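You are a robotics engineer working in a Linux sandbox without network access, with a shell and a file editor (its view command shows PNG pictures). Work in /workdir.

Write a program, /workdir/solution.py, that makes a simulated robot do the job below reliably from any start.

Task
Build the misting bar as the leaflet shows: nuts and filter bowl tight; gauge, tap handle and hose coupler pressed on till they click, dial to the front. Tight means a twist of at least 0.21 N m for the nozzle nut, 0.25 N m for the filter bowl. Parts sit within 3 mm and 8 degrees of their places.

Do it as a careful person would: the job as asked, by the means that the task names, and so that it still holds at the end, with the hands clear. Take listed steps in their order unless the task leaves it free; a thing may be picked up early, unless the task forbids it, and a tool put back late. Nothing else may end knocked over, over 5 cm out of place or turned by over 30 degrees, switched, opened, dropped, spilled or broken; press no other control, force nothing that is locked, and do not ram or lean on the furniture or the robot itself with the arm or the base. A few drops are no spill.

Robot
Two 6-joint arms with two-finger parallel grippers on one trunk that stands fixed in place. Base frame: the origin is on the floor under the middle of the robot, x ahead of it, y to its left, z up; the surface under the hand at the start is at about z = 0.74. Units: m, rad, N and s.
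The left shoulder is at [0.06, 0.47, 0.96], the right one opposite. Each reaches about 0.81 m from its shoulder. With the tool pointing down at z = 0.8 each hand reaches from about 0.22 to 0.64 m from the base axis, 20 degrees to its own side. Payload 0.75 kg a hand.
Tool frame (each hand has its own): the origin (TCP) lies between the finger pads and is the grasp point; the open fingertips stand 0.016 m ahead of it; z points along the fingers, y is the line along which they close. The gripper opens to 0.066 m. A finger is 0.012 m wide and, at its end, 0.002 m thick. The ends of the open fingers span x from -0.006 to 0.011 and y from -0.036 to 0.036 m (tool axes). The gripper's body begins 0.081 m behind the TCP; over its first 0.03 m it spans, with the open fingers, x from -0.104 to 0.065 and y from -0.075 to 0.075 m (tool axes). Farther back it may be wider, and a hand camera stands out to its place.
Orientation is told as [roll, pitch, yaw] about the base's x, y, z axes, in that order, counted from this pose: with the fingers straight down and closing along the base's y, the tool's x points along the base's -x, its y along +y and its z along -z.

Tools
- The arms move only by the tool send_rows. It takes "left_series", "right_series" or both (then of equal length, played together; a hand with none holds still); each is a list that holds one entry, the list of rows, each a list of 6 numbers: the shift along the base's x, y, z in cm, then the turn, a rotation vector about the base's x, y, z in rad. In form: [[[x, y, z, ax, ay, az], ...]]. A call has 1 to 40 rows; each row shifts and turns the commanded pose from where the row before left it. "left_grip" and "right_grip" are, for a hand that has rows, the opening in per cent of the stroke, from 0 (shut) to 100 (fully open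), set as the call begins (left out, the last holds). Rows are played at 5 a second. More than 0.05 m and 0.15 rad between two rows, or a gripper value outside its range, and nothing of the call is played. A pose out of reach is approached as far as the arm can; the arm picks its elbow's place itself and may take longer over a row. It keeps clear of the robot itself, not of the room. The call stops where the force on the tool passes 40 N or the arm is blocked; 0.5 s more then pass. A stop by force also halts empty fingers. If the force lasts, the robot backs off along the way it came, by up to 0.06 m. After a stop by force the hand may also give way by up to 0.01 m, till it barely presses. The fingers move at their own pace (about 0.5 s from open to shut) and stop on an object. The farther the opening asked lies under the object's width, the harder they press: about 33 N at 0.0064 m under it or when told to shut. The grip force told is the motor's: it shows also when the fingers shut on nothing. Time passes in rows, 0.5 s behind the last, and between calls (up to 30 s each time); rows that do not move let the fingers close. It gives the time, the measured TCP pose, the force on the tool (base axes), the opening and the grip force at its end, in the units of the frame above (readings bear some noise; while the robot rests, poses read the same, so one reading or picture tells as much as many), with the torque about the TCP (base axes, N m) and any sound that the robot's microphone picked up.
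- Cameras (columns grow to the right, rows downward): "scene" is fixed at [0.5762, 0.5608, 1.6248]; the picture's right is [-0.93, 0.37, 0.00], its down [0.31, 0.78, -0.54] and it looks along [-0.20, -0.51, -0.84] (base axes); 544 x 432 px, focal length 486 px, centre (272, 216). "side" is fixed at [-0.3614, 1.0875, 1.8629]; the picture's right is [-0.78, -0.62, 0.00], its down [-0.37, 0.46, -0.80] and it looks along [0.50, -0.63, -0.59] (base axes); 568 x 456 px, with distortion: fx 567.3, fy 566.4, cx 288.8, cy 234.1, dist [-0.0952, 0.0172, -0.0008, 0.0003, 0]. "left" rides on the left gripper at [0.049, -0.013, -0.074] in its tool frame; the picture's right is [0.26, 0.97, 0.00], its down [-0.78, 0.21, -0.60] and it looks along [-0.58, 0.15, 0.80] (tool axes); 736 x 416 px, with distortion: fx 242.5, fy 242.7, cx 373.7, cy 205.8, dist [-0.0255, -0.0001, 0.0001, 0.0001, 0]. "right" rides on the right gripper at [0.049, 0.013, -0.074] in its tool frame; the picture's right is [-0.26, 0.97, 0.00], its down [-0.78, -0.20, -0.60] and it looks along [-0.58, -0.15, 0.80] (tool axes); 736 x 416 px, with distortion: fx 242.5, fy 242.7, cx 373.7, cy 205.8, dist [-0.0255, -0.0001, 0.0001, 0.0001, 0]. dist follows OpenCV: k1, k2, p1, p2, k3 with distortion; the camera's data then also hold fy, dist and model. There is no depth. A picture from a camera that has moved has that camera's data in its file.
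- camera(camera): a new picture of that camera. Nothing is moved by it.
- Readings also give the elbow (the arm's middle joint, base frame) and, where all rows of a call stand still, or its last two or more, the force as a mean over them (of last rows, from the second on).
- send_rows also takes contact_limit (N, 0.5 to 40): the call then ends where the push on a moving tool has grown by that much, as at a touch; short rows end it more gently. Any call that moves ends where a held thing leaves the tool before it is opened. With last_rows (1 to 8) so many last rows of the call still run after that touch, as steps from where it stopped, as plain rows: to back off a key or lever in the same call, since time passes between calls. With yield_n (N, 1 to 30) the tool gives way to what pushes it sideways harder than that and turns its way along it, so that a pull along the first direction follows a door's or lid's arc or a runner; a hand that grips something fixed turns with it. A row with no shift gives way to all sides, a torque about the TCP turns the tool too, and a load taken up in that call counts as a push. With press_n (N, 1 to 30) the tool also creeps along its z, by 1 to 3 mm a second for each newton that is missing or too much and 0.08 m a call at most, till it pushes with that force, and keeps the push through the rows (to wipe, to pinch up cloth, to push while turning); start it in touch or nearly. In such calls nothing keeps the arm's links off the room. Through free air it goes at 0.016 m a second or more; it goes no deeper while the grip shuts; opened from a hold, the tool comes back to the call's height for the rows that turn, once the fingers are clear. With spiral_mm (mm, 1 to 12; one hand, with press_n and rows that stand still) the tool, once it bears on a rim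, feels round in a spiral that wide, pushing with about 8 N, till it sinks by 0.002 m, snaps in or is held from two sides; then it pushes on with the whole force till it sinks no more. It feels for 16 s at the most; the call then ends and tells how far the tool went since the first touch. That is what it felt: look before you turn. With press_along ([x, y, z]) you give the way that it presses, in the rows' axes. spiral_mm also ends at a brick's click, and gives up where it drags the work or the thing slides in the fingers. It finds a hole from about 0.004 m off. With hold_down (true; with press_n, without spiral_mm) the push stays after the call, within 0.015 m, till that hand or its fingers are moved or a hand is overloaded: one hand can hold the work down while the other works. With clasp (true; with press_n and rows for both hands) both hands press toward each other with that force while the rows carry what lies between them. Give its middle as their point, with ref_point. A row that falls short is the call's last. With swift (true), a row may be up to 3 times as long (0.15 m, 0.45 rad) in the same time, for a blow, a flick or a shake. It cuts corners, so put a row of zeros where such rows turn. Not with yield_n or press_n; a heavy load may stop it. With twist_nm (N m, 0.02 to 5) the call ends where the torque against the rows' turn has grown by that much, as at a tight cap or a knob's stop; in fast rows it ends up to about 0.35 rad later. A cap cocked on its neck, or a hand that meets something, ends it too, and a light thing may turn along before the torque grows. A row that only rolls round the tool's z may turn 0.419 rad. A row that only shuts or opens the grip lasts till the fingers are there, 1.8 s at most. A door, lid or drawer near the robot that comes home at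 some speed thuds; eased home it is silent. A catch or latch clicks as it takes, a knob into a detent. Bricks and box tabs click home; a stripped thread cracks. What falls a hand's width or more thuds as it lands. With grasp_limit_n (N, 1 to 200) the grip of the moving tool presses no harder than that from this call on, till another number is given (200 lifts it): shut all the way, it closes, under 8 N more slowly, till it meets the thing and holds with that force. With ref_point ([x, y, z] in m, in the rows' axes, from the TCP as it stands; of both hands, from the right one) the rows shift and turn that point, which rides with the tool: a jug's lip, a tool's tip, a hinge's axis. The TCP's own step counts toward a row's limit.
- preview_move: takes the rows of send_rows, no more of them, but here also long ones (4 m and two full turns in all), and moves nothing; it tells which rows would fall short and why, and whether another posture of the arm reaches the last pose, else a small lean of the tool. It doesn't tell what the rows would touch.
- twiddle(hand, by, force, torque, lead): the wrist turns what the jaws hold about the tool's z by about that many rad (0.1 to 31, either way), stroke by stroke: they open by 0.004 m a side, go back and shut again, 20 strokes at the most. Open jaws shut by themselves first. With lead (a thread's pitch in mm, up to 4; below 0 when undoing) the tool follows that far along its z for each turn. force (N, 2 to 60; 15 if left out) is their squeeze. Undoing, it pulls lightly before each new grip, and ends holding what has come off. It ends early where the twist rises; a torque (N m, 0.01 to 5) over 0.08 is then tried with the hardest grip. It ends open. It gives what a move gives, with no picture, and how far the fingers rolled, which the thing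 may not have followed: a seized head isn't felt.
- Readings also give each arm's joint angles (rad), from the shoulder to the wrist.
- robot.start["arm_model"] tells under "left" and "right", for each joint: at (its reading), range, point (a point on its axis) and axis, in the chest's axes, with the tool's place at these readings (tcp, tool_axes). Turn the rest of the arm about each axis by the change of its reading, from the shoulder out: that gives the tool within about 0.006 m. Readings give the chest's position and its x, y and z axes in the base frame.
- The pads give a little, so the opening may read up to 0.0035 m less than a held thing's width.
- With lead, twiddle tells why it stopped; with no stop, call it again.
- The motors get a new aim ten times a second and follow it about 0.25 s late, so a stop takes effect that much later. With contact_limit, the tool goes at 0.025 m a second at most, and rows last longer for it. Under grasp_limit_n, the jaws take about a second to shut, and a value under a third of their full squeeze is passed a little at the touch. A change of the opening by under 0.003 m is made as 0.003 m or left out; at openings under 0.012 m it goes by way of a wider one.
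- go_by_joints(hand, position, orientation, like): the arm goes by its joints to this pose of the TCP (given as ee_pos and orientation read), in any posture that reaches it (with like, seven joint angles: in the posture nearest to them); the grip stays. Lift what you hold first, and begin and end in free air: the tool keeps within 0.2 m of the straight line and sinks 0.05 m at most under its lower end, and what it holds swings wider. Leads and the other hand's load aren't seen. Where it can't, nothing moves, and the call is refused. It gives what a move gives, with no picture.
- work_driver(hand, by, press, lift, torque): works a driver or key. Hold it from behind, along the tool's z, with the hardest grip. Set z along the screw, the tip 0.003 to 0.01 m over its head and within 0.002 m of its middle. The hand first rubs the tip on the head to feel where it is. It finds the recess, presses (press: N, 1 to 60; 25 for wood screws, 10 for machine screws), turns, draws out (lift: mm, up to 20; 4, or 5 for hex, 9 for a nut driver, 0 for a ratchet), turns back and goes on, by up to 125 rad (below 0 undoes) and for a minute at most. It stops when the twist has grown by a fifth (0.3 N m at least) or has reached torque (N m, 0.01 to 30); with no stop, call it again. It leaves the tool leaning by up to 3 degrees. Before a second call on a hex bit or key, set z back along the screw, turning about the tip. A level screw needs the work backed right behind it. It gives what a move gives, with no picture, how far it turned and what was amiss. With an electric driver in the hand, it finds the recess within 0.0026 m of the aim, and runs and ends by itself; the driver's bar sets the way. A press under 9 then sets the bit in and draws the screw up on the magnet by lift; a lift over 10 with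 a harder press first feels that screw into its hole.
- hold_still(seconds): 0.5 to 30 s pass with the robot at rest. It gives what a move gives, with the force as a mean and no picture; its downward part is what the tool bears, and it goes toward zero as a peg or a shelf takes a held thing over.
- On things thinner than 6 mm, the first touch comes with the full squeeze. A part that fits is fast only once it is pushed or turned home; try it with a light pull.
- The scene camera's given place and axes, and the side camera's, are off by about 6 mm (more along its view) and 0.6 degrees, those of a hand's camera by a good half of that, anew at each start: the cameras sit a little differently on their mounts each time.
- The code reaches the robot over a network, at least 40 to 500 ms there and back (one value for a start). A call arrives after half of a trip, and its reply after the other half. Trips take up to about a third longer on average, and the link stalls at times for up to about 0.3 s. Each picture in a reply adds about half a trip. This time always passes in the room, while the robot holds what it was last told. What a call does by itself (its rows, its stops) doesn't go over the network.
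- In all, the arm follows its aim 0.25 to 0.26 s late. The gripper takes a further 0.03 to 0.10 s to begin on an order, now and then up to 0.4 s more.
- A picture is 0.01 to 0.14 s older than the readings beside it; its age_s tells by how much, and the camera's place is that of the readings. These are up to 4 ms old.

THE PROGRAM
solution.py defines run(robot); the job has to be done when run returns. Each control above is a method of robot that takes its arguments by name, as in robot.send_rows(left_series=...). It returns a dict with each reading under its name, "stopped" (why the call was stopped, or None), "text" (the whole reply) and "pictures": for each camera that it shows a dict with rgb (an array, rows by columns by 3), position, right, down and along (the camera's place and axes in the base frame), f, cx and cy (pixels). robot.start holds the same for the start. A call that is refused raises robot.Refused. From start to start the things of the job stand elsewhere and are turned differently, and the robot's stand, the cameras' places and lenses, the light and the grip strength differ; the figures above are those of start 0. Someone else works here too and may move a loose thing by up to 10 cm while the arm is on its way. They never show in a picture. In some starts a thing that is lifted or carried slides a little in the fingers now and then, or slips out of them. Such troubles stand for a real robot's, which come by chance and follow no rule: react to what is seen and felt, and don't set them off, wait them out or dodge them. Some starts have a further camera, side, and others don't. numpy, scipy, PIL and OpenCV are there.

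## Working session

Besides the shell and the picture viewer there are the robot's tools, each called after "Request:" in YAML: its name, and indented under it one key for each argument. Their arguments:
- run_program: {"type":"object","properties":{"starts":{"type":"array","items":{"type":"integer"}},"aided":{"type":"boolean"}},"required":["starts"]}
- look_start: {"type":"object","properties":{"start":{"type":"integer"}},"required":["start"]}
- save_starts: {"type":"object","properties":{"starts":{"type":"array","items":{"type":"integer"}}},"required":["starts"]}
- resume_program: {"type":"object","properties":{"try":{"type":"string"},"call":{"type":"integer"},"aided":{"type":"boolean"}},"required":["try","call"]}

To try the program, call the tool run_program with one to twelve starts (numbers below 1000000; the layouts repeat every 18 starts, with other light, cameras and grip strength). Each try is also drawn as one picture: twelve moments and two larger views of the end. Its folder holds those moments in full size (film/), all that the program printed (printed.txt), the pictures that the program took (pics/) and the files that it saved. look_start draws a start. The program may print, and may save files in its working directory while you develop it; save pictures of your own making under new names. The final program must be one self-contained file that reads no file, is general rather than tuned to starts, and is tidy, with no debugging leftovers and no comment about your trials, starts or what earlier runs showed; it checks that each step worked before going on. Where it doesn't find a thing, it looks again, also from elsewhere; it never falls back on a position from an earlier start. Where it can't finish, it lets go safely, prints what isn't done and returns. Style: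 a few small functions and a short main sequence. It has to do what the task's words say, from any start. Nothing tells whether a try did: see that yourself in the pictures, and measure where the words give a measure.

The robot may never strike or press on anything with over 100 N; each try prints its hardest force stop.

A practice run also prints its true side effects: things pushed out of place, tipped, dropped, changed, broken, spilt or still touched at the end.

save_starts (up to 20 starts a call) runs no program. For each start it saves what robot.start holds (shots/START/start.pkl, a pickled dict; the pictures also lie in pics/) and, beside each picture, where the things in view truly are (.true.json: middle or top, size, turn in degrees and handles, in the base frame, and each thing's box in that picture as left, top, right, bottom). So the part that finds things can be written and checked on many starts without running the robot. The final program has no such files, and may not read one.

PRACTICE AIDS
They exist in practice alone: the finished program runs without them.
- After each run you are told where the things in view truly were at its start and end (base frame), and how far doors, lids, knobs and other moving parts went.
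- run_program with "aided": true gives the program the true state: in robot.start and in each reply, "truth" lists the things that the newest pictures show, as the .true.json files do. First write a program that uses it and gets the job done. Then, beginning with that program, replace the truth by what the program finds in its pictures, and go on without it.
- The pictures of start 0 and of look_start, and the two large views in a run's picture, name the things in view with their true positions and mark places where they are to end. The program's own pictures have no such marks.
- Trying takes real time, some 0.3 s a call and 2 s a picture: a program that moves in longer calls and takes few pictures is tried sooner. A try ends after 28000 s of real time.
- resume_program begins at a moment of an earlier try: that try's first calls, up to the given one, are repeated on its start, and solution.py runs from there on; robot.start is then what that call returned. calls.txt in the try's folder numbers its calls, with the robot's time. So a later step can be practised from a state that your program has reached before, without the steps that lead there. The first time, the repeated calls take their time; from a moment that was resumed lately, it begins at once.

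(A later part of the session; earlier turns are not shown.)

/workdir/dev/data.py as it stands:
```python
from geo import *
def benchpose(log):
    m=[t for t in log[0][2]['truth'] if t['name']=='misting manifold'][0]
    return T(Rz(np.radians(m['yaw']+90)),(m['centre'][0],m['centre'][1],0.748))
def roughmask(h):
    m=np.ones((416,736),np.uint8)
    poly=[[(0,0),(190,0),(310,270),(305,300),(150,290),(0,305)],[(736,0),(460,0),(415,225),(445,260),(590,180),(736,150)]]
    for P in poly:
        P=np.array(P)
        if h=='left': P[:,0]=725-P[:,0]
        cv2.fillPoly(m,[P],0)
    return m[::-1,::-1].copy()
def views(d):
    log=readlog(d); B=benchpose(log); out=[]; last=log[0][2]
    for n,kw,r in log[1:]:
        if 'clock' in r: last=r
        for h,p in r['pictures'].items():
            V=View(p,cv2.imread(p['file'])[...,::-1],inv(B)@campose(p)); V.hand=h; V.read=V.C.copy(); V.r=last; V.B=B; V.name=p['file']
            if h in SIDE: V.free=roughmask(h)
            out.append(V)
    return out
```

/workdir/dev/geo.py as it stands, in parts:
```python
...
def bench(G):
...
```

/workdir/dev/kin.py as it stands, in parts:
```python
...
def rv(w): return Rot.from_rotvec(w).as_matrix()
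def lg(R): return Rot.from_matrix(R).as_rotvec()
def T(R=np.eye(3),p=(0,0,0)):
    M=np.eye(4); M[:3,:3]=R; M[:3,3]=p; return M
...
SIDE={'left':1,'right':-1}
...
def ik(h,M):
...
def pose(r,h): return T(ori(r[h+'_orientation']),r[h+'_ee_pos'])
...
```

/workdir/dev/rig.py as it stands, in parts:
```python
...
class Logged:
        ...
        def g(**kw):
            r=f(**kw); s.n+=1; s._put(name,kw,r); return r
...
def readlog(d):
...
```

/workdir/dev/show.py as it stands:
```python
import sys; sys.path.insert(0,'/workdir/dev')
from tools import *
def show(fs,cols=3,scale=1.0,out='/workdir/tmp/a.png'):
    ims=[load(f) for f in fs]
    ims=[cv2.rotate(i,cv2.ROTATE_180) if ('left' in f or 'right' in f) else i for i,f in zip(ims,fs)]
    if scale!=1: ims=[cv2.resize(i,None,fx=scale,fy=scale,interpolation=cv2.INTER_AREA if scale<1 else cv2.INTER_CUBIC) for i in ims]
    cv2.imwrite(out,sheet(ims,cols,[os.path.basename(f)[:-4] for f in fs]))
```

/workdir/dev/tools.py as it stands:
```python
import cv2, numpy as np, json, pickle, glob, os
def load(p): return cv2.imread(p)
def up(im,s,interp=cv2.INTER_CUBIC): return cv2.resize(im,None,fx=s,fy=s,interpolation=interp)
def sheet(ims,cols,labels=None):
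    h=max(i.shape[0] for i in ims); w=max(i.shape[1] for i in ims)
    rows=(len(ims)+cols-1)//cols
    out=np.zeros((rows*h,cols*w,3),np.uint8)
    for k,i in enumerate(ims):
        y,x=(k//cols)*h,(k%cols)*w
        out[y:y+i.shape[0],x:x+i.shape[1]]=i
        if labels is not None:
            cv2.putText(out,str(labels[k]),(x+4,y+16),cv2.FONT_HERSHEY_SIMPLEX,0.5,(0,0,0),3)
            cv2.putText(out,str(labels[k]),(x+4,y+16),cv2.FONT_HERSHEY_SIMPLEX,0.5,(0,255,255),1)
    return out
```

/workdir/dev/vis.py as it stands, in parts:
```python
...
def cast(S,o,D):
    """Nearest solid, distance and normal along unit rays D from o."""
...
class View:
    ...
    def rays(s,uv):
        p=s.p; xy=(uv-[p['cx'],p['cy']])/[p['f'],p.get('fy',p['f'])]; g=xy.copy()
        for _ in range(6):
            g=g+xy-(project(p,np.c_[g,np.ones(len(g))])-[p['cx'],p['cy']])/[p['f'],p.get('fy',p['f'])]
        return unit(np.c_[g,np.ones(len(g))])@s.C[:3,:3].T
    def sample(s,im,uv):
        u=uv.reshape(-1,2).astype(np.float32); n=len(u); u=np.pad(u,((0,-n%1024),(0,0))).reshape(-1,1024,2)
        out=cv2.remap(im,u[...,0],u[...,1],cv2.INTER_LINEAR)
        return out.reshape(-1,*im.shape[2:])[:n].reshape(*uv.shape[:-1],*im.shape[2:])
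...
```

```bash
cd /workdir; cat tmp/t6.py | head -60; cat > tmp/j1.py <<'E'
import sys; sys.path.insert(0,'/workdir/dev')
from rig import *
def track(d):
    log=readlog(d); cmd={h:pose(log[0][2],h) for h in SIDE}; prev=log[0][2]; out=[]
    for n,kw,r in log[1:]:
        if n!='send_rows': continue
        for h in SIDE:
            if h+'_series' in kw:
                c0=cmd[h].copy()
                for row in kw[h+'_series'][0]:
                    row=np.array(row,float); cmd[h]=T(rv(np.round(row[3:],3))@cmd[h][:3,:3],cmd[h][:3,3]+np.round(row[:3],2)/100)
                out.append((h,ik(h,c0),ik(h,cmd[h]),ik(h,pose(prev,h)),ik(h,pose(r,h)),len(kw[h+'_series'][0]),(pose(r,h)-cmd[h])[:3,3]*1e3,r))
        prev=r
    return out
if __name__=='__main__':
  o=track('runs/005_start4')
  print(len(o))
  for h,c0,c1,q0,q1,n,e,r in o[:70]:
    if c1 is None or c0 is None: continue
    print(h[0],n,'dcmd',np.round((c1-c0)*1e3).astype(int),'dq',np.round((q1-q0)*1e3).astype(int),'q-cmd',np.round((q1-c1)*1e3).astype(int),e.round(1))
E
python tmp/j1.py
```

```text
import sys; sys.path.insert(0,'/workdir/dev')
from vis import *
log=readlog('runs/004_start4'); p=[p for n,kw,r in log for h,p in r['pictures'].items() if '267_' in p['file']][0]
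X=T(rv(np.radians([.2,-.5,0])),np.array([-3.1,-1.2,-1.6])/1000)@T(rv([-0.4489,-0.5835,1.7597]),[0.0485,0.0133,-0.0748])
V=View(p,cv2.imread(p['file'])[...,::-1],X)
def bp(u,v,y):
    uv=np.array([[735-((u+.5)/2.39-.5),415-((v-960+.5)/2.39-.5)]]); d=V.rays(uv)[0]; return (X[:3,3]+d*(y-X[1,3])/d[1])*1000
for n,a,b in[('tipfar',(670,1602),(1032,1508)),('tipnear',(672,1657),(1057,1553)),('break',(415,1568),(1320,1365)),('fartop',(390,1085),(1118,1050)),('holetip',(622,1572),(1078,1467)),('holetop',(353,1108),(1175,1022)),('holebreak',(380,1432),(1278,1268)),('bulge',(200,1632),(1470,1335)),('bulge',(100,1530),(1530,1280)),('bulge',(60,1400),(1545,1210)),('base',(75,1340),(1510,1135))]:
    print(n,bp(*a,0.033).round(1),bp(*b,-0.033).round(1))
96
l 7 dcmd [  56  392  -22   27 -584  539] dq [  57  388  -20   17 -571  541] q-cmd [  1  -4   2 -10  12   2] [-3.   0.7  0.9]
l 2 dcmd [-50 -50 -50 -51 -50 -49] dq [-46 -24 -44 -48 -57 -39] q-cmd [ 5 22  7 -7  5 12] [ -2.    3.3 -14. ]
l 1 dcmd [40 40 40 40 39 40] dq [42 15 19 28 37 37] q-cmd [  7  -3 -14 -19   3   9] [ 3.2 -2.1  5.5]
l 1 dcmd [2 2 1 1 2 2] dq [ 2  0  9 -2  0  7] q-cmd [  7  -4  -6 -23   1  14] [ 1.3 -1.5  3.7]
l 1 dcmd [2 2 1 1 2 2] dq [-1  1  6  8 -5 -5] q-cmd [  4  -5  -1 -15  -6   7] [ 1.1 -1.5  3. ]
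l 1 dcmd [2 2 1 1 2 2] dq [ 0  0  7  3  0 -2] q-cmd [  2  -6   5 -14  -8   2] [-0.4 -1.2  1.8]
l 1 dcmd [2 2 1 1 2 2] dq [0 1 0 5 2 4] q-cmd [  1  -7   4 -10  -8   4] [-0.1 -1.4  2.6]
l 1 dcmd [2 2 1 1 2 2] dq [ 2  4  2  1 -1  4] q-cmd [  1  -5   5 -10 -11   5] [ 0.1 -1.3  1.4]
l 1 dcmd [2 2 1 1 2 2] dq [ 4  0  4 -2  2  7] q-cmd [  3  -7   7 -14 -11  10] [-0.3 -0.6  1.2]
l 1 dcmd [2 1 1 1 2 2] dq [0 2 2 0 6 0] q-cmd [  2  -6   8 -15  -7   8] [-1.6 -0.7  0.4]
l 1 dcmd [2 1 1 1 2 2] dq [ 1  2 -2  3  2  1] q-cmd [  1  -5   5 -14  -6   7] [-0.9 -1.3  1.3]
l 1 dcmd [2 1 1 1 2 2] dq [ 2 -2 11  3 -8 -1] q-cmd [  2  -8  14 -11 -16   4] [-1.3 -0.2  0.1]
l 1 dcmd [2 1 1 1 2 2] dq [ 1  2 -1  2 15  4] q-cmd [  2  -8  12 -11  -3   6] [-2.9  0.8 -0. ]
l 1 dcmd [2 2 1 1 2 2] dq [ 0  0  1  1 -4  2] q-cmd [  0  -9  12 -11  -9   6] [-2.2 -0.5  0.9]
l 1 dcmd [2 2 1 1 2 2] dq [ 3  0  2 -1  1  4] q-cmd [  2 -11  13 -14 -10   7] [-1.9 -0.2  1.5]
l 1 dcmd [2 2 1 1 2 2] dq [1 4 3 7 3 0] q-cmd [ 2 -8 14 -9 -9  6] [-2.1  0.9 -0.2]
l 1 dcmd [2 2 1 1 2 2] dq [ 1  1  0  0 -1  1] q-cmd [  2  -9  13 -10 -12   5] [-1.5  0.   0.5]
l 1 dcmd [2 2 1 1 2 2] dq [ 2 -1  5  0 -4  1] q-cmd [  3 -11  16 -12 -18   5] [-1.3  0.   0.6]
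l 1 dcmd [2 2 1 1 2 2] dq [ 3  3  0  3 11  0] q-cmd [  4 -10  15 -10  -9   3] [-2.2  1.6  0.1]
l 1 dcmd [2 2 1 1 2 2] dq [ 1  2  0  0 -2  1] q-cmd [  3  -9  14 -12 -13   2] [-1.5  0.5  0.3]
l 1 dcmd [2 2 1 1 2 2] dq [ 1  0  0  1 -1  3] q-cmd [  2 -10  13 -13 -15   3] [-1.1 -0.5  1.3]
l 1 dcmd [2 2 1 1 2 2] dq [-1  2 -1  7  2 -1] q-cmd [  0 -10  11  -8 -15  -1] [-0.7 -1.   1.7]
l 1 dcmd [2 2 1 1 2 2] dq [ 1  1  1  0  0 -1] q-cmd [  0 -11  11  -9 -16  -3] [-0.5 -1.5  2.1]
l 1 dcmd [2 2 1 2 2 2] dq [3 3 0 0 3 3] q-cmd [  2  -9  10 -11 -15  -2] [-0.4 -1.1  1.6]
l 1 dcmd [2 2 1 2 2 2] dq [1 0 5 1 0 1] q-cmd [  1 -10  13 -12 -16  -3] [-1.1 -0.9  1.2]
l 1 dcmd [2 2 1 2 2 2] dq [ 0  0  2  7 -1  1] q-cmd [  0 -12  14  -7 -19  -4] [-0.4 -1.   1.9]
l 1 dcmd [2 2 1 2 2 2] dq [ 1  0  0 -1  4  1] q-cmd [  0 -13  12  -9 -18  -5] [-0.6 -1.6  2.8]
l 1 dcmd [1 1 1 2 2 2] dq [ 2  4  1 -1  0  3] q-cmd [  0 -10  12 -12 -20  -3] [-0.4 -2.   1.7]
l 1 dcmd [1 1 1 2 2 2] dq [2 1 2 2 2 1] q-cmd [  1 -11  12 -11 -20  -4] [-0.3 -1.8  1.9]
l 1 dcmd [1 1 1 2 2 2] dq [ 3 -1  4 -1  3  6] q-cmd [  2 -13  14 -14 -19   0] [-0.8 -1.1  2.2]
l 1 dcmd [1 1 1 2 2 2] dq [2 2 1 1 3 3] q-cmd [  3 -12  14 -15 -18   1] [-0.9 -0.9  1.9]
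l 1 dcmd [1 1 1 2 2 2] dq [0 1 0 5 1 0] q-cmd [  2 -13  13 -11 -18   0] [-0.3 -1.1  2.6]
l 1 dcmd [1 1 1 2 2 2] dq [1 1 3 0 1 1] q-cmd [  2 -14  14 -13 -19  -1] [-0.8 -1.2  2.4]
l 1 dcmd [1 2 1 2 2 2] dq [ 2  0  4  2 -1  0] q-cmd [  2 -15  16 -13 -21  -3] [-0.8 -0.9  2.4]
l 1 dcmd [1 2 1 2 2 2] dq [ 3  2 -1 -1  3  5] q-cmd [  4 -15  14 -15 -20   0] [-0.2 -0.9  2.9]
l 1 dcmd [1 2 1 2 2 2] dq [1 3 3 5 1 1] q-cmd [  3 -13  16 -12 -21  -1] [-0.5 -0.4  1.7]
l 3 dcmd [-39 -40 -40 -41 -39 -39] dq [-42 -35 -46 -45 -41 -45] q-cmd [  1  -8   9 -16 -22  -7] [ 0.3 -3.1  2.1]
l 2 dcmd [0 0 0 0 0 0] dq [ 0 -3  0  0  6 -2] q-cmd [  1 -12   9 -16 -17  -9] [-0.3 -2.5  3.6]
l 2 dcmd [4 3 4 4 3 4] dq [ 6  1  3  4 10 11] q-cmd [  3 -14   7 -16 -10  -2] [-0.1 -1.1  4.8]
l 2 dcmd [0 0 0 0 0 0] dq [-1 -4 10  1 -7 -5] q-cmd [  3 -18  17 -14 -17  -7] [-1.4 -0.3  3.7]
l 2 dcmd [4 4 4 3 3 4] dq [  2  14 -11   2   6   0] q-cmd [  1  -7   2 -15 -14 -11] [ 1.  -3.1  3.1]
l 2 dcmd [0 0 0 0 0 0] dq [ 3 -6 16 -2 -5  6] q-cmd [  4 -13  18 -17 -20  -5] [-1.4  0.   1.1]
l 2 dcmd [4 4 3 4 4 3] dq [  1   9 -12   7  11  -1] q-cmd [  2  -7   2 -14 -13  -9] [ 1.  -2.6  3. ]
l 2 dcmd [0 0 0 0 0 0] dq [  6 -10   9  -6  -3   9] q-cmd [  8 -17  11 -20 -16   0] [ 0.6 -0.1  4.8]
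l 2 dcmd [4 3 4 3 3 4] dq [-5  0 10  8  3 -5] q-cmd [ -2 -20  17 -15 -17  -9] [-2.6 -2.1  4.6]
l 2 dcmd [0 0 0 0 0 0] dq [ 5  4 -7 -2  4  2] q-cmd [  4 -16  11 -16 -13  -7] [-0.4 -0.9  4.7]
l 2 dcmd [4 4 3 3 5 4] dq [4 9 1 5 1 2] q-cmd [  4 -11   9 -15 -17  -9] [ 0.7 -1.1  2.9]
l 2 dcmd [0 0 0 0 0 0] dq [ -2 -11   6   0   6   1] q-cmd [  2 -23  15 -15 -11  -8] [-1.9 -0.5  6.1]
l 8 dcmd [-19 -19 -18 -18 -19 -17] dq [-20 -12 -25 -17 -18 -23] q-cmd [  1 -15   8 -14 -10 -13] [-0.8 -1.8  5.2]
l 7 dcmd [0 0 0 0 0 1] dq [ 0  3  1 -1 -5  7] q-cmd [  1 -12   8 -15 -15  -8] [-0.3 -2.2  3.6]
l 7 dcmd [4 4 4 3 3 5] dq [ 2  7  4  8  1 -5] q-cmd [ -1  -8   8 -10 -17 -17] [-0.  -2.3  2.1]
l 7 dcmd [ 1  0  0 -2  0  1] dq [ 0  0 -1 -1 -1 11] q-cmd [ -1  -9   7  -9 -19  -8] [ 0.4 -2.7  2.5]
l 7 dcmd [5 3 5 2 2 5] dq [ 8 -1  7  0  1  0] q-cmd [  2 -13  10 -11 -20 -13] [ 0.8 -1.6  3.7]
l 7 dcmd [ 1  0  1 -1 -1  1] dq [-1  0  0  4  4  3] q-cmd [  0 -13   9  -5 -15 -11] [ 0.3 -1.2  3.8]
l 7 dcmd [4 3 5 4 2 4] dq [ 8  3 12  1 -1  8] q-cmd [  4 -13  16  -8 -19  -6] [-0.3  0.7  1.8]
l 7 dcmd [ 0 -1  2  0 -2  1] dq [-5  0 -5  0  7 -4] q-cmd [ -2 -11   9  -7 -10 -10] [-1.4 -1.6  2.9]
l 7 dcmd [4 3 5 3 2 5] dq [8 2 5 1 1 5] q-cmd [  2 -12   9  -8 -10 -10] [-0.4 -0.1  2.9]
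l 7 dcmd [ 0 -1  1 -1 -2  2] dq [-6  0  1  3  0 -8] q-cmd [ -4 -11   9  -4  -8 -19] [-1.9 -1.6  2.4]
l 7 dcmd [4 4 4 3 3 5] dq [ 6 -1  2  1  6  8] q-cmd [ -1 -15   7  -6  -6 -16] [-1.  -1.2  4.9]
l 7 dcmd [ 0 -1  1  0 -2  0] dq [-3  4 -1 -1 -4 -1] q-cmd [ -4 -10   5  -7  -8 -18] [-1.2 -2.8  3.4]
l 20 dcmd [-20 -18 -22 -14 -11 -27] dq [-14 -14 -19 -15 -12 -14] q-cmd [  2  -7   8  -8 -10  -6] [-0.4 -0.1  1. ]
l 19 dcmd [-2  1 -4  4  8 -8] dq [-4 -7  5  0 -5 -6] q-cmd [ -1 -14  17 -12 -23  -3] [-1.3 -1.9  2.5]
l 19 dcmd [ 3  5 -1  8 12 -4] dq [10  1  8 -1 -1 17] q-cmd [  7 -18  26 -21 -36  18] [-0.3 -0.2  1.9]
l 19 dcmd [-1  2 -5  4 10 -8] dq [-3 -2  3  1 -1 -6] q-cmd [  5 -22  33 -23 -46  19] [-1.3 -1.2  1.6]
l 19 dcmd [ 4  5  0  7 12 -4] dq [6 3 3 7 3 4] q-cmd [  6 -24  36 -23 -55  27] [-0.2 -1.1  1.7]
l 19 dcmd [ 0  2 -4  4  8 -7] dq [ 1  0  0 -4  7  2] q-cmd [  8 -26  40 -31 -56  36] [-1.4 -1.1  1.3]
l 19 dcmd [ 3  6  0  9 11 -5] dq [6 0 3 4 3 5] q-cmd [ 10 -31  44 -36 -64  46] [-0.6 -1.5  3.1]
l 19 dcmd [ 0  2 -4  4  7 -8] dq [ 2 -1  4  4  2  0] q-cmd [ 12 -35  52 -37 -69  53] [-1.2 -0.   2.3]
l 19 dcmd [ 4  6  0  7 10 -3] dq [ 6 -1  8 -4 -3 11] q-cmd [ 14 -41  60 -48 -82  67] [-1.7 -1.   2.9]
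l 19 dcmd [ 0  2 -4  4  7 -6] dq [ 2  5 -5 -1  5  3] q-cmd [ 17 -38  60 -52 -84  76] [-1.2 -1.   1.7]
```

```bash
cd /workdir; cat > tmp/j2.py <<'E'
import sys; sys.path.insert(0,'/workdir/dev')
from rig import *
log=readlog('runs/005_start4')
for name,f in(('none',lambda w:w),('r2',lambda w:np.round(w,2)),('r3',lambda w:np.round(w,3)),('r4',lambda w:np.round(w,4)),('thr1e-3',lambda w:w*(np.linalg.norm(w)>1e-3)),('thr3e-3',lambda w:w*(np.linalg.norm(w)>3e-3))):
  for pn,g in(('none',lambda p:p),('r2',lambda p:np.round(p,2))):
    cmd=pose(log[0][2],'left'); E=[]
    for n,kw,r in log[1:]:
        if n!='send_rows' or 'left_series' not in kw: continue
        for row in kw['left_series'][0]:
            row=np.array(row,float); cmd=T(rv(f(row[3:]))@cmd[:3,:3],cmd[:3,3]+g(row[:3])/100)
        M=pose(r,'left'); E.append(np.r_[(M-cmd)[:3,3]*1e3,lg(M[:3,:3]@cmd[:3,:3].T)*1e3])
    E=np.array(E); print(name,pn,E[2:].std(0).round(1),E[[5,20,35,50,60,70,80,90],3:].round(0).ravel())
print(log[70][1]['left_series'][0][:3]); print(log[70][2]['text'])
E
python tmp/j2.py; sed -n 68,72p runs/005_start4/calls.txt | cut -c1-400
```

```text
none none [1.1 4.4 2.2 5.2 7.3 3.6] [-15.   1.   3. -15.   1.  -3. -15.  -3.  -5. -17.  -2.   4. -12.   2.  -3. -21.  -3.  -2.  -8.  18.  -1. -11.   6.   5.]
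none r2 [1.3 1.6 3.3 5.2 7.3 3.6] [-15.   1.   3. -15.   1.  -3. -15.  -3.  -5. -17.  -2.   4. -12.   2.  -3. -21.  -3.  -2.  -8.  18.  -1. -11.   6.   5.]
r2 none [  1.1   4.4   2.2 291.2 146.7 117.2] [   9.    5.  -12.   67.   47.  -28.  124.   88.  -39.  157.   44.  -71.  287.  -26. -192.  687.  151. -278.  743.  311. -282.  733.  438. -317.]
r2 r2 [  1.3   1.6   3.3 291.2 146.7 117.2] [   9.    5.  -12.   67.   47.  -28.  124.   88.  -39.  157.   44.  -71.  287.  -26. -192.  687.  151. -278.  743.  311. -282.  733.  438. -317.]
r3 none [ 1.1  4.4  2.2 20.3  8.8 25.5] [-15.  -1.   5. -16.  -4.   5. -19.  -9.   9. -20.  -8.  20. -12.  -2.  11. -71. -32. -44. -64. -12. -51. -61. -27. -43.]
r3 r2 [ 1.3  1.6  3.3 20.3  8.8 25.5] [-15.  -1.   5. -16.  -4.   5. -19.  -9.   9. -20.  -8.  20. -12.  -2.  11. -71. -32. -44. -64. -12. -51. -61. -27. -43.]
r4 none [1.1 4.4 2.2 5.8 7.3 5. ] [-15.   1.   3. -15.   1.  -3. -15.  -3.  -5. -17.  -2.   4. -11.   2.  -3. -20.  -3.   2.  -6.  18.   4.  -9.   6.  10.]
r4 r2 [1.3 1.6 3.3 5.8 7.3 5. ] [-15.   1.   3. -15.   1.  -3. -15.  -3.  -5. -17.  -2.   4. -11.   2.  -3. -20.  -3.   2.  -6.  18.   4.  -9.   6.  10.]
thr1e-3 none [1.1 4.4 2.2 5.2 7.3 3.6] [-15.   1.   3. -15.   1.  -3. -15.  -3.  -5. -17.  -2.   4. -12.   2.  -3. -21.  -3.  -2.  -8.  18.  -1. -11.   6.   5.]
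thr1e-3 r2 [1.3 1.6 3.3 5.2 7.3 3.6] [-15.   1.   3. -15.   1.  -3. -15.  -3.  -5. -17.  -2.   4. -12.   2.  -3. -21.  -3.  -2.  -8.  18.  -1. -11.   6.   5.]
thr3e-3 none [1.1 4.4 2.2 5.2 7.3 3.6] [-15.   1.   3. -15.   1.  -3. -15.  -3.  -5. -17.  -2.   4. -12.   2.  -3. -21.  -3.  -2.  -8.  18.  -1. -11.   6.   5.]
thr3e-3 r2 [1.3 1.6 3.3 5.2 7.3 3.6] [-15.   1.   3. -15.   1.  -3. -15.  -3.  -5. -17.  -2.   4. -12.   2.  -3. -21.  -3.  -2.  -8.  18.  -1. -11.   6.   5.]
[[np.float64(0.36118348283787904), np.float64(-3.410407613975433), np.float64(3.3327827694994094), np.float64(-0.10717077518917394), np.float64(-0.07175214920921708), np.float64(0.014451779824739212)], [np.float64(-0.05338141914811856), np.float64(0.8425528396807769), np.float64(-0.864942756894227), np.float64(0.027387400981431234), np.float64(0.017156725105949903), np.float64(-0.0033485433655120345)], [np.float64(-0.07817677280286262), np.float64(0.8499073308224997), np.float64(-0.8440064528150826), np.float64(0.026996211497591387), np.float64(0.017685679834389022), np.float64(-0.003513404123572481)]]
clock: 117.2
left_ee_pos: [0.4474, 0.2182, 0.8931]
left_orientation: [0.003, -0.168, -0.51]
left_contact_force: [-0.5, 0.6, 0.2]
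left_ft_torque: [0.01, -0.03, -0.01]
left_grip_width: 0.066
left_grip_force: 0.0
left_joint angles: [0.583, 0.351, 0.0, 1.672, -0.019, 0.953, 0.084]
left_elbow: [0.193, 0.3819, 1.2212]
right_ee_pos: [0.2773, -0.0793, 1.0669]
right_orientation: [-0.016, 0.005, 0.005]
right_contact_force: [-0.7, 0.8, -0.5]
right_ft_torque: [-0.01, -0.04, -0.03]
right_grip_width: 0.066
right_grip_force: 0.0
right_joint angles: [1.065, 0.328, 0.0, 1.101, -0.002, 1.728, 1.059]
right_elbow: [0.1341, -0.3359, 1.2249]
left joints allow a turn about the tool's z of: [3.142, -2.967]
chest position: [-0.0001, -0.0, 0.9601]
chest axes: [[1.0, 0.0, 0.0], [0.0, 1.0, 0.0], [0.0, 0.0, 1.0]]
68 108.3 s send_rows
69 112.7 s send_rows
70 117.2 s send_rows
71 121.7 s send_rows
72 126.3 s send_rows
```

```bash
cd /workdir; cat > tmp/c1.py <<'E'
import sys; sys.path.insert(0,'/workdir/dev')
from data import *
from tools import *
G2=pickle.load(open('tmp/ba3.pkl','rb'))[0]
import inspect,geo
S=bench(G2)
D=pickle.load(open('tmp/kd.pkl','rb')); byname={d['name']:d for d in D}
acc={}
for run in('start4','start7'):
    for V in views('runs/003_'+run)[::3]:
        d=byname.get(V.name)
        if d is None or d['good']<0.62: continue
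        V.C=d['C']; g=np.stack(np.meshgrid(np.arange(2,736,3.),np.arange(2,416,3.)),-1).reshape(-1,2); g=g[V.sample(V.free,g)>0]
        who,far,N=cast(S,V.C[:3,3],V.rays(g)); c=V.sample(V.rgb,g)
        for k in set(who)-{-1}:
            for top in(0,1):
                m=(who==k)&((N[:,2]>0.7)==top)
                if m.sum()>3: acc.setdefault((tuple(S.rgb[k].astype(int).tolist()),top,run),[]).append(c[m])
for k in sorted(acc):
    a=np.concatenate(acc[k]); print(k,len(a),np.median(a,0).round(),np.percentile(a.mean(1),[15,85]).round())
E
python tmp/c1.py
cat > tmp/s.py <<'E'
import sys; sys.path.insert(0,'/workdir/dev')
from show import *
ims=[]
def crop(f,x,y,r=45,s=4): 
    im=cv2.rotate(load(f),cv2.ROTATE_180); x=int(np.clip(x,r,736-r)); y=int(np.clip(y,r,416-r)); return up(im[y-r:y+r,x-r:x+r],s)
d='runs/006_start2/pics/'
for f,x,y in(('039_left',240,330),('039_left',420,315),('049_left',110,380),('078_left',60,385),('078_left',170,310),('078_left',455,345),('087_left',340,345),('058_left',390,290),('133_right',365,240),('133_right',520,240),('133_right',505,335),('147_right',365,300),('147_right',135,335),('187_right',350,375),('187_right',525,285),('174_right',505,370)):
    ims.append(crop(d+f+'.png',x,y))
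cv2.imwrite('tmp/a.png',sheet(ims,4))
E
python tmp/s.py
```

```text
((10, 10, 10), 1, 'start4') 1040 [27. 30. 30.] [ 7. 58.]
((10, 10, 10), 1, 'start7') 507 [22. 24. 25.] [ 7. 56.]
((35, 75, 195), 0, 'start4') 387 [ 49.  77. 132.] [ 73. 109.]
((35, 75, 195), 0, 'start7') 395 [ 50.  80. 137.] [ 77. 111.]
((35, 75, 195), 1, 'start4') 23 [127. 147. 165.] [123. 161.]
((35, 75, 195), 1, 'start7') 20 [116. 136. 160.] [120. 149.]
((42, 42, 45), 0, 'start4') 2387 [30. 34. 35.] [24. 51.]
((42, 42, 45), 0, 'start7') 2035 [31. 36. 36.] [24. 53.]
((42, 42, 45), 1, 'start4') 3331 [52. 58. 59.] [42. 73.]
((42, 42, 45), 1, 'start7') 2258 [51. 58. 59.] [40. 74.]
((45, 110, 42), 1, 'start4') 2603 [ 84. 125.  86.] [ 75. 156.]
((45, 110, 42), 1, 'start7') 2273 [ 86. 133.  91.] [ 81. 155.]
((70, 70, 70), 1, 'start4') 1458 [71. 78. 78.] [ 44. 109.]
((70, 70, 70), 1, 'start7') 1341 [77. 85. 86.] [ 55. 114.]
((95, 135, 142), 0, 'start4') 16 [ 70.  99. 105.] [86. 95.]
((95, 135, 142), 1, 'start4') 158941 [ 95. 135. 142.] [101. 133.]
((95, 135, 142), 1, 'start7') 131241 [ 95. 134. 141.] [103. 135.]
((110, 150, 158), 0, 'start4') 1501 [62. 87. 92.] [ 66. 104.]
((110, 150, 158), 0, 'start7') 1542 [63. 88. 93.] [ 65. 107.]
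((118, 122, 122), 1, 'start4') 127691 [111. 127. 129.] [ 90. 198.]
((118, 122, 122), 1, 'start7') 105524 [120. 138. 139.] [110. 196.]
((130, 130, 125), 0, 'start4') 101 [91. 90. 57.] [ 63. 111.]
((130, 130, 125), 0, 'start7') 112 [83. 84. 60.] [ 61. 103.]
((130, 130, 125), 1, 'start4') 67 [115. 118. 118.] [ 91. 199.]
((130, 130, 125), 1, 'start7') 82 [131. 139. 129.] [ 90. 202.]
((165, 130, 35), 0, 'start4') 1492 [111.  98.  39.] [ 62. 132.]
((165, 130, 35), 0, 'start7') 2064 [108.  94.  35.] [ 60. 126.]
((165, 130, 35), 1, 'start4') 382 [107.  94.  41.] [ 59. 193.]
((165, 130, 35), 1, 'start7') 617 [130. 115.  48.] [ 64. 172.]
((170, 168, 172), 0, 'start4') 5 [101. 120. 117.] [103. 125.]
((170, 168, 172), 0, 'start7') 4 [ 92. 114. 117.] [106. 110.]
((170, 168, 172), 1, 'start4') 21157 [155. 171. 171.] [103. 220.]
((170, 168, 172), 1, 'start7') 19119 [151. 171. 173.] [ 97. 221.]
((215, 100, 35), 0, 'start4') 426 [138.  91.  55.] [ 80. 118.]
((215, 100, 35), 0, 'start7') 385 [134.  92.  53.] [ 75. 118.]
((215, 100, 35), 1, 'start4') 18 [144. 136. 115.] [108. 158.]
((215, 100, 35), 1, 'start7') 26 [152. 143. 121.] [125. 157.]
((215, 215, 213), 0, 'start4') 9266 [127. 140. 139.] [ 92. 179.]
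((215, 215, 213), 0, 'start7') 9766 [126. 138. 137.] [ 91. 174.]
((215, 215, 213), 1, 'start4') 18819 [188. 207. 205.] [168. 225.]
((215, 215, 213), 1, 'start7') 16606 [181. 201. 200.] [163. 218.]
```

View /workdir/tmp/a.png

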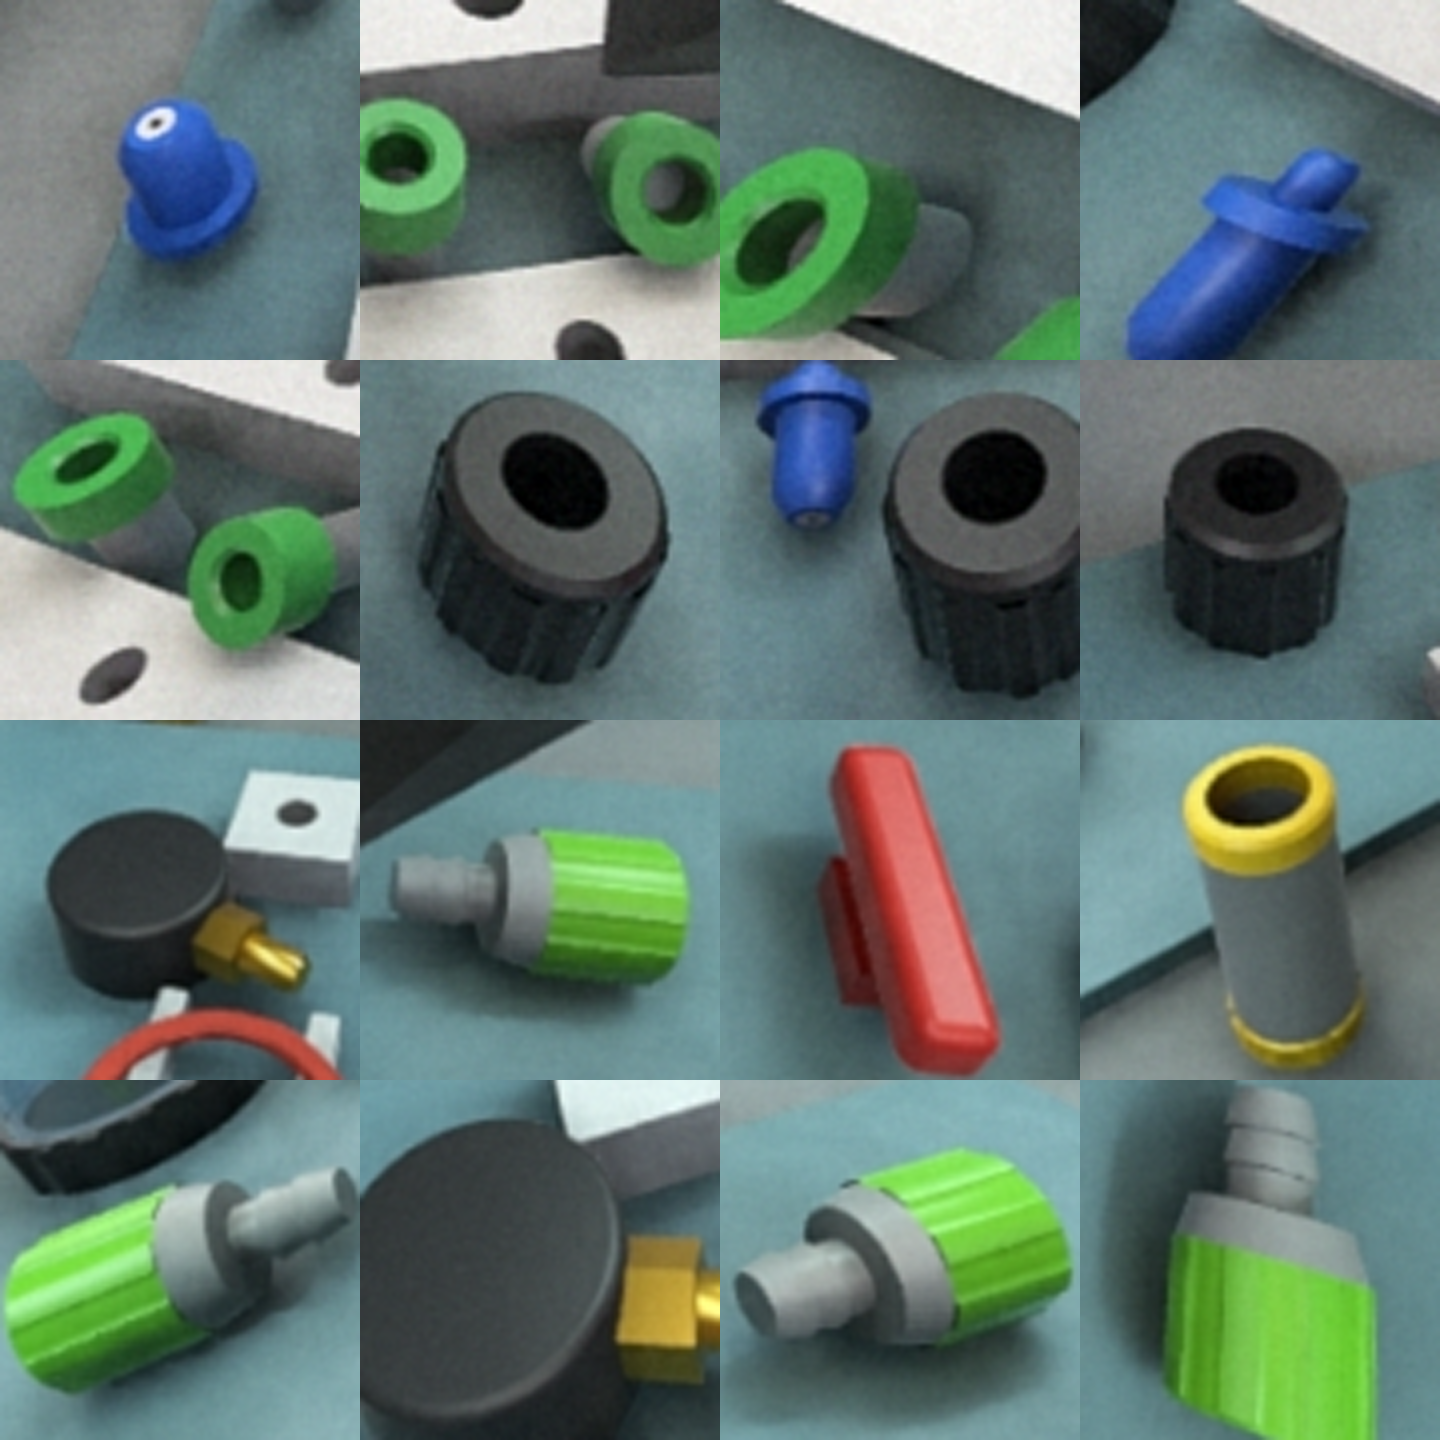

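```bash
cd /workdir; sed -i 's/rv(np.round(row\[3:\],3))/rv(row[3:])/' tmp/j1.py; cat > tmp/j3.py <<'E'
import sys; sys.path.insert(0,'/workdir/tmp')
from j1 import *
import glob
sys.path.insert(0,'/workdir/dev')
def grav(h,q):
    M,P,A=fk(h,q,True)
    coms=[((P[1]+P[2])/2,0.8,2),((P[2]+P[3])/2,0.75,4),(P[3]+0.09*M[:3,2],0.9,6)]
    t=np.zeros(6)
    for c,m,n in coms: t[:n]+=np.einsum('ij,ij->i',A[:n],np.cross(c-P[:n],[0,0,-9.81*m]))
    return t
o=track('runs/005_start4')
for h,c0,c1,q0,q1,n,e,r in o[1:36:3]: print(h[0],n,'q-cmd',np.round((q1-c1)*1e3).astype(int),e.round(1))
for d in sorted(glob.glob('runs/006*'))+sorted(glob.glob('runs/003*')):
  o=track(d)
  for hh in SIDE:
    W=[(c1-c0,q1-c1,grav(h,c1),h,c1,e) for h,c0,c1,q0,q1,n,e,r in o if h==hh and c0 is not None and c1 is not None and np.abs(e).max()<25]
    s=''
    R=np.zeros((len(W),6))
    for j in range(6):
        m=np.array([abs(w[0][j])>0.04 for w in W])
        A=np.array([[np.sign(w[0][j]),w[2][j]] for w in W])[m]; b=np.array([w[1][j] for w in W])[m]
        x=np.linalg.lstsq(A+[0,1e-9],b,rcond=1e-6)[0]; s+=' | %5.1f %5.1f sd%4.1f'%(x[0]*1e3,x[1]*1e3,(b-A@x).std()*1e3)
    print(d[5:],hh[0],len(W),s)
E
python tmp/j3.py
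```

```text
l 2 q-cmd [ 5 23  6 -7  7 12] [ -2.    3.3 -14. ]
l 1 q-cmd [  4  -4  -3 -16  -4   9] [ 1.1 -1.5  3. ]
l 1 q-cmd [  2  -4   3 -12  -8  10] [ 0.1 -1.3  1.4]
l 1 q-cmd [  2  -4   2 -16  -2  14] [-0.9 -1.3  1.3]
l 1 q-cmd [  2  -7   9 -15  -5  14] [-2.2 -0.5  0.9]
l 1 q-cmd [  3  -7   9 -14  -7  15] [-1.5  0.   0.5]
l 1 q-cmd [  5  -7  10 -16  -7  13] [-1.5  0.5  0.3]
l 1 q-cmd [  2  -8   6 -14  -9  10] [-0.5 -1.5  2.1]
l 1 q-cmd [  2  -9   8 -11 -12  10] [-0.4 -1.   1.9]
l 1 q-cmd [  2  -8   6 -15 -12  11] [-0.3 -1.8  1.9]
l 1 q-cmd [  3 -10   7 -14  -9  16] [-0.3 -1.1  2.6]
l 1 q-cmd [  5 -11   8 -18 -11  16] [-0.2 -0.9  2.9]
006_start11 l 57  |  -1.0  -0.0 sd 5.8 | -11.5   0.2 sd 9.2 |  -4.9   4.4 sd 8.0 |  -3.3 -65.0 sd11.7 |  -2.7   8.8 sd10.3 |   2.3   0.0 sd14.8
006_start11 r 76  |   2.7  -0.0 sd 8.6 |  -5.5  -1.1 sd 9.7 |  -7.7   2.9 sd14.9 |   2.1 108.8 sd24.5 |  -3.2 -23.1 sd18.7 |  -4.0  -0.0 sd20.0
006_start12 l 12  |  -2.5   0.0 sd 1.7 | -80.9   8.7 sd 2.5 | -414.6 -107.6 sd 5.1 | -17.6 -487.8 sd 8.2 |  -0.3  76.9 sd 0.6 |  -2.6  -0.0 sd 3.1
006_start12 r 76  |   0.3   0.0 sd 6.1 |  -8.0  -1.1 sd 8.0 |  -7.5   1.9 sd12.9 |   1.7  24.2 sd12.8 |  -8.5 -95.6 sd18.7 |  -4.4  -0.0 sd12.2
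006_start2 l 12  |  -3.9   0.0 sd 2.5 | -133.2  15.2 sd 7.0 | -1088.6 -292.1 sd 2.3 | -19.2 -542.5 sd 8.0 |  -4.2 139.6 sd 8.8 |   1.6   0.0 sd 3.3
006_start2 r 76  |   0.9   0.0 sd 7.5 |  -5.2  -1.1 sd11.0 |  -4.7   0.6 sd11.7 |   4.5   9.6 sd11.8 |  -7.4 -63.9 sd21.6 |   0.4  -0.0 sd10.9
006_start9 l 57  |  -0.7   0.0 sd 6.4 | -13.9  -0.3 sd 5.7 | -10.6   5.6 sd11.4 |  -3.5 -39.0 sd12.2 |  -5.0  47.2 sd12.2 |  -0.9  -0.0 sd13.9
006_start9 r 76  |  -0.5  -0.0 sd 6.8 | -10.3  -0.4 sd 9.2 |  -5.6   1.3 sd12.2 |   1.3   7.6 sd14.2 |  -5.6  36.7 sd14.0 |   5.0  -0.0 sd11.4
003_start4 l 36  |   1.5   0.0 sd 5.4 |  -8.4   0.5 sd 7.8 |  -5.1   3.1 sd10.3 |   0.1 -40.7 sd 9.2 |  -0.4  -0.4 sd13.8 |   3.9   0.0 sd 9.5
003_start4 r 37  |   1.7  -0.0 sd 8.1 | -10.9  -0.3 sd10.3 |  -8.7   2.8 sd13.5 |  -3.3 -53.1 sd16.3 |  -6.1  29.9 sd18.4 |   5.8  -0.0 sd16.1
003_start7 l 36  |   1.1   0.0 sd 4.1 |  -7.8   0.2 sd 8.5 |  -5.5   3.9 sd 8.3 |  -1.5 -44.2 sd 8.6 |  -3.4 -23.6 sd 9.1 |   2.9  -0.0 sd 8.3
003_start7 r 37  |   2.5   0.0 sd 4.4 | -11.1  -0.4 sd13.5 |  -9.9   2.1 sd18.6 |   0.6 -21.4 sd15.6 |  -1.2  35.0 sd23.5 |  -0.4   0.0 sd11.7
```

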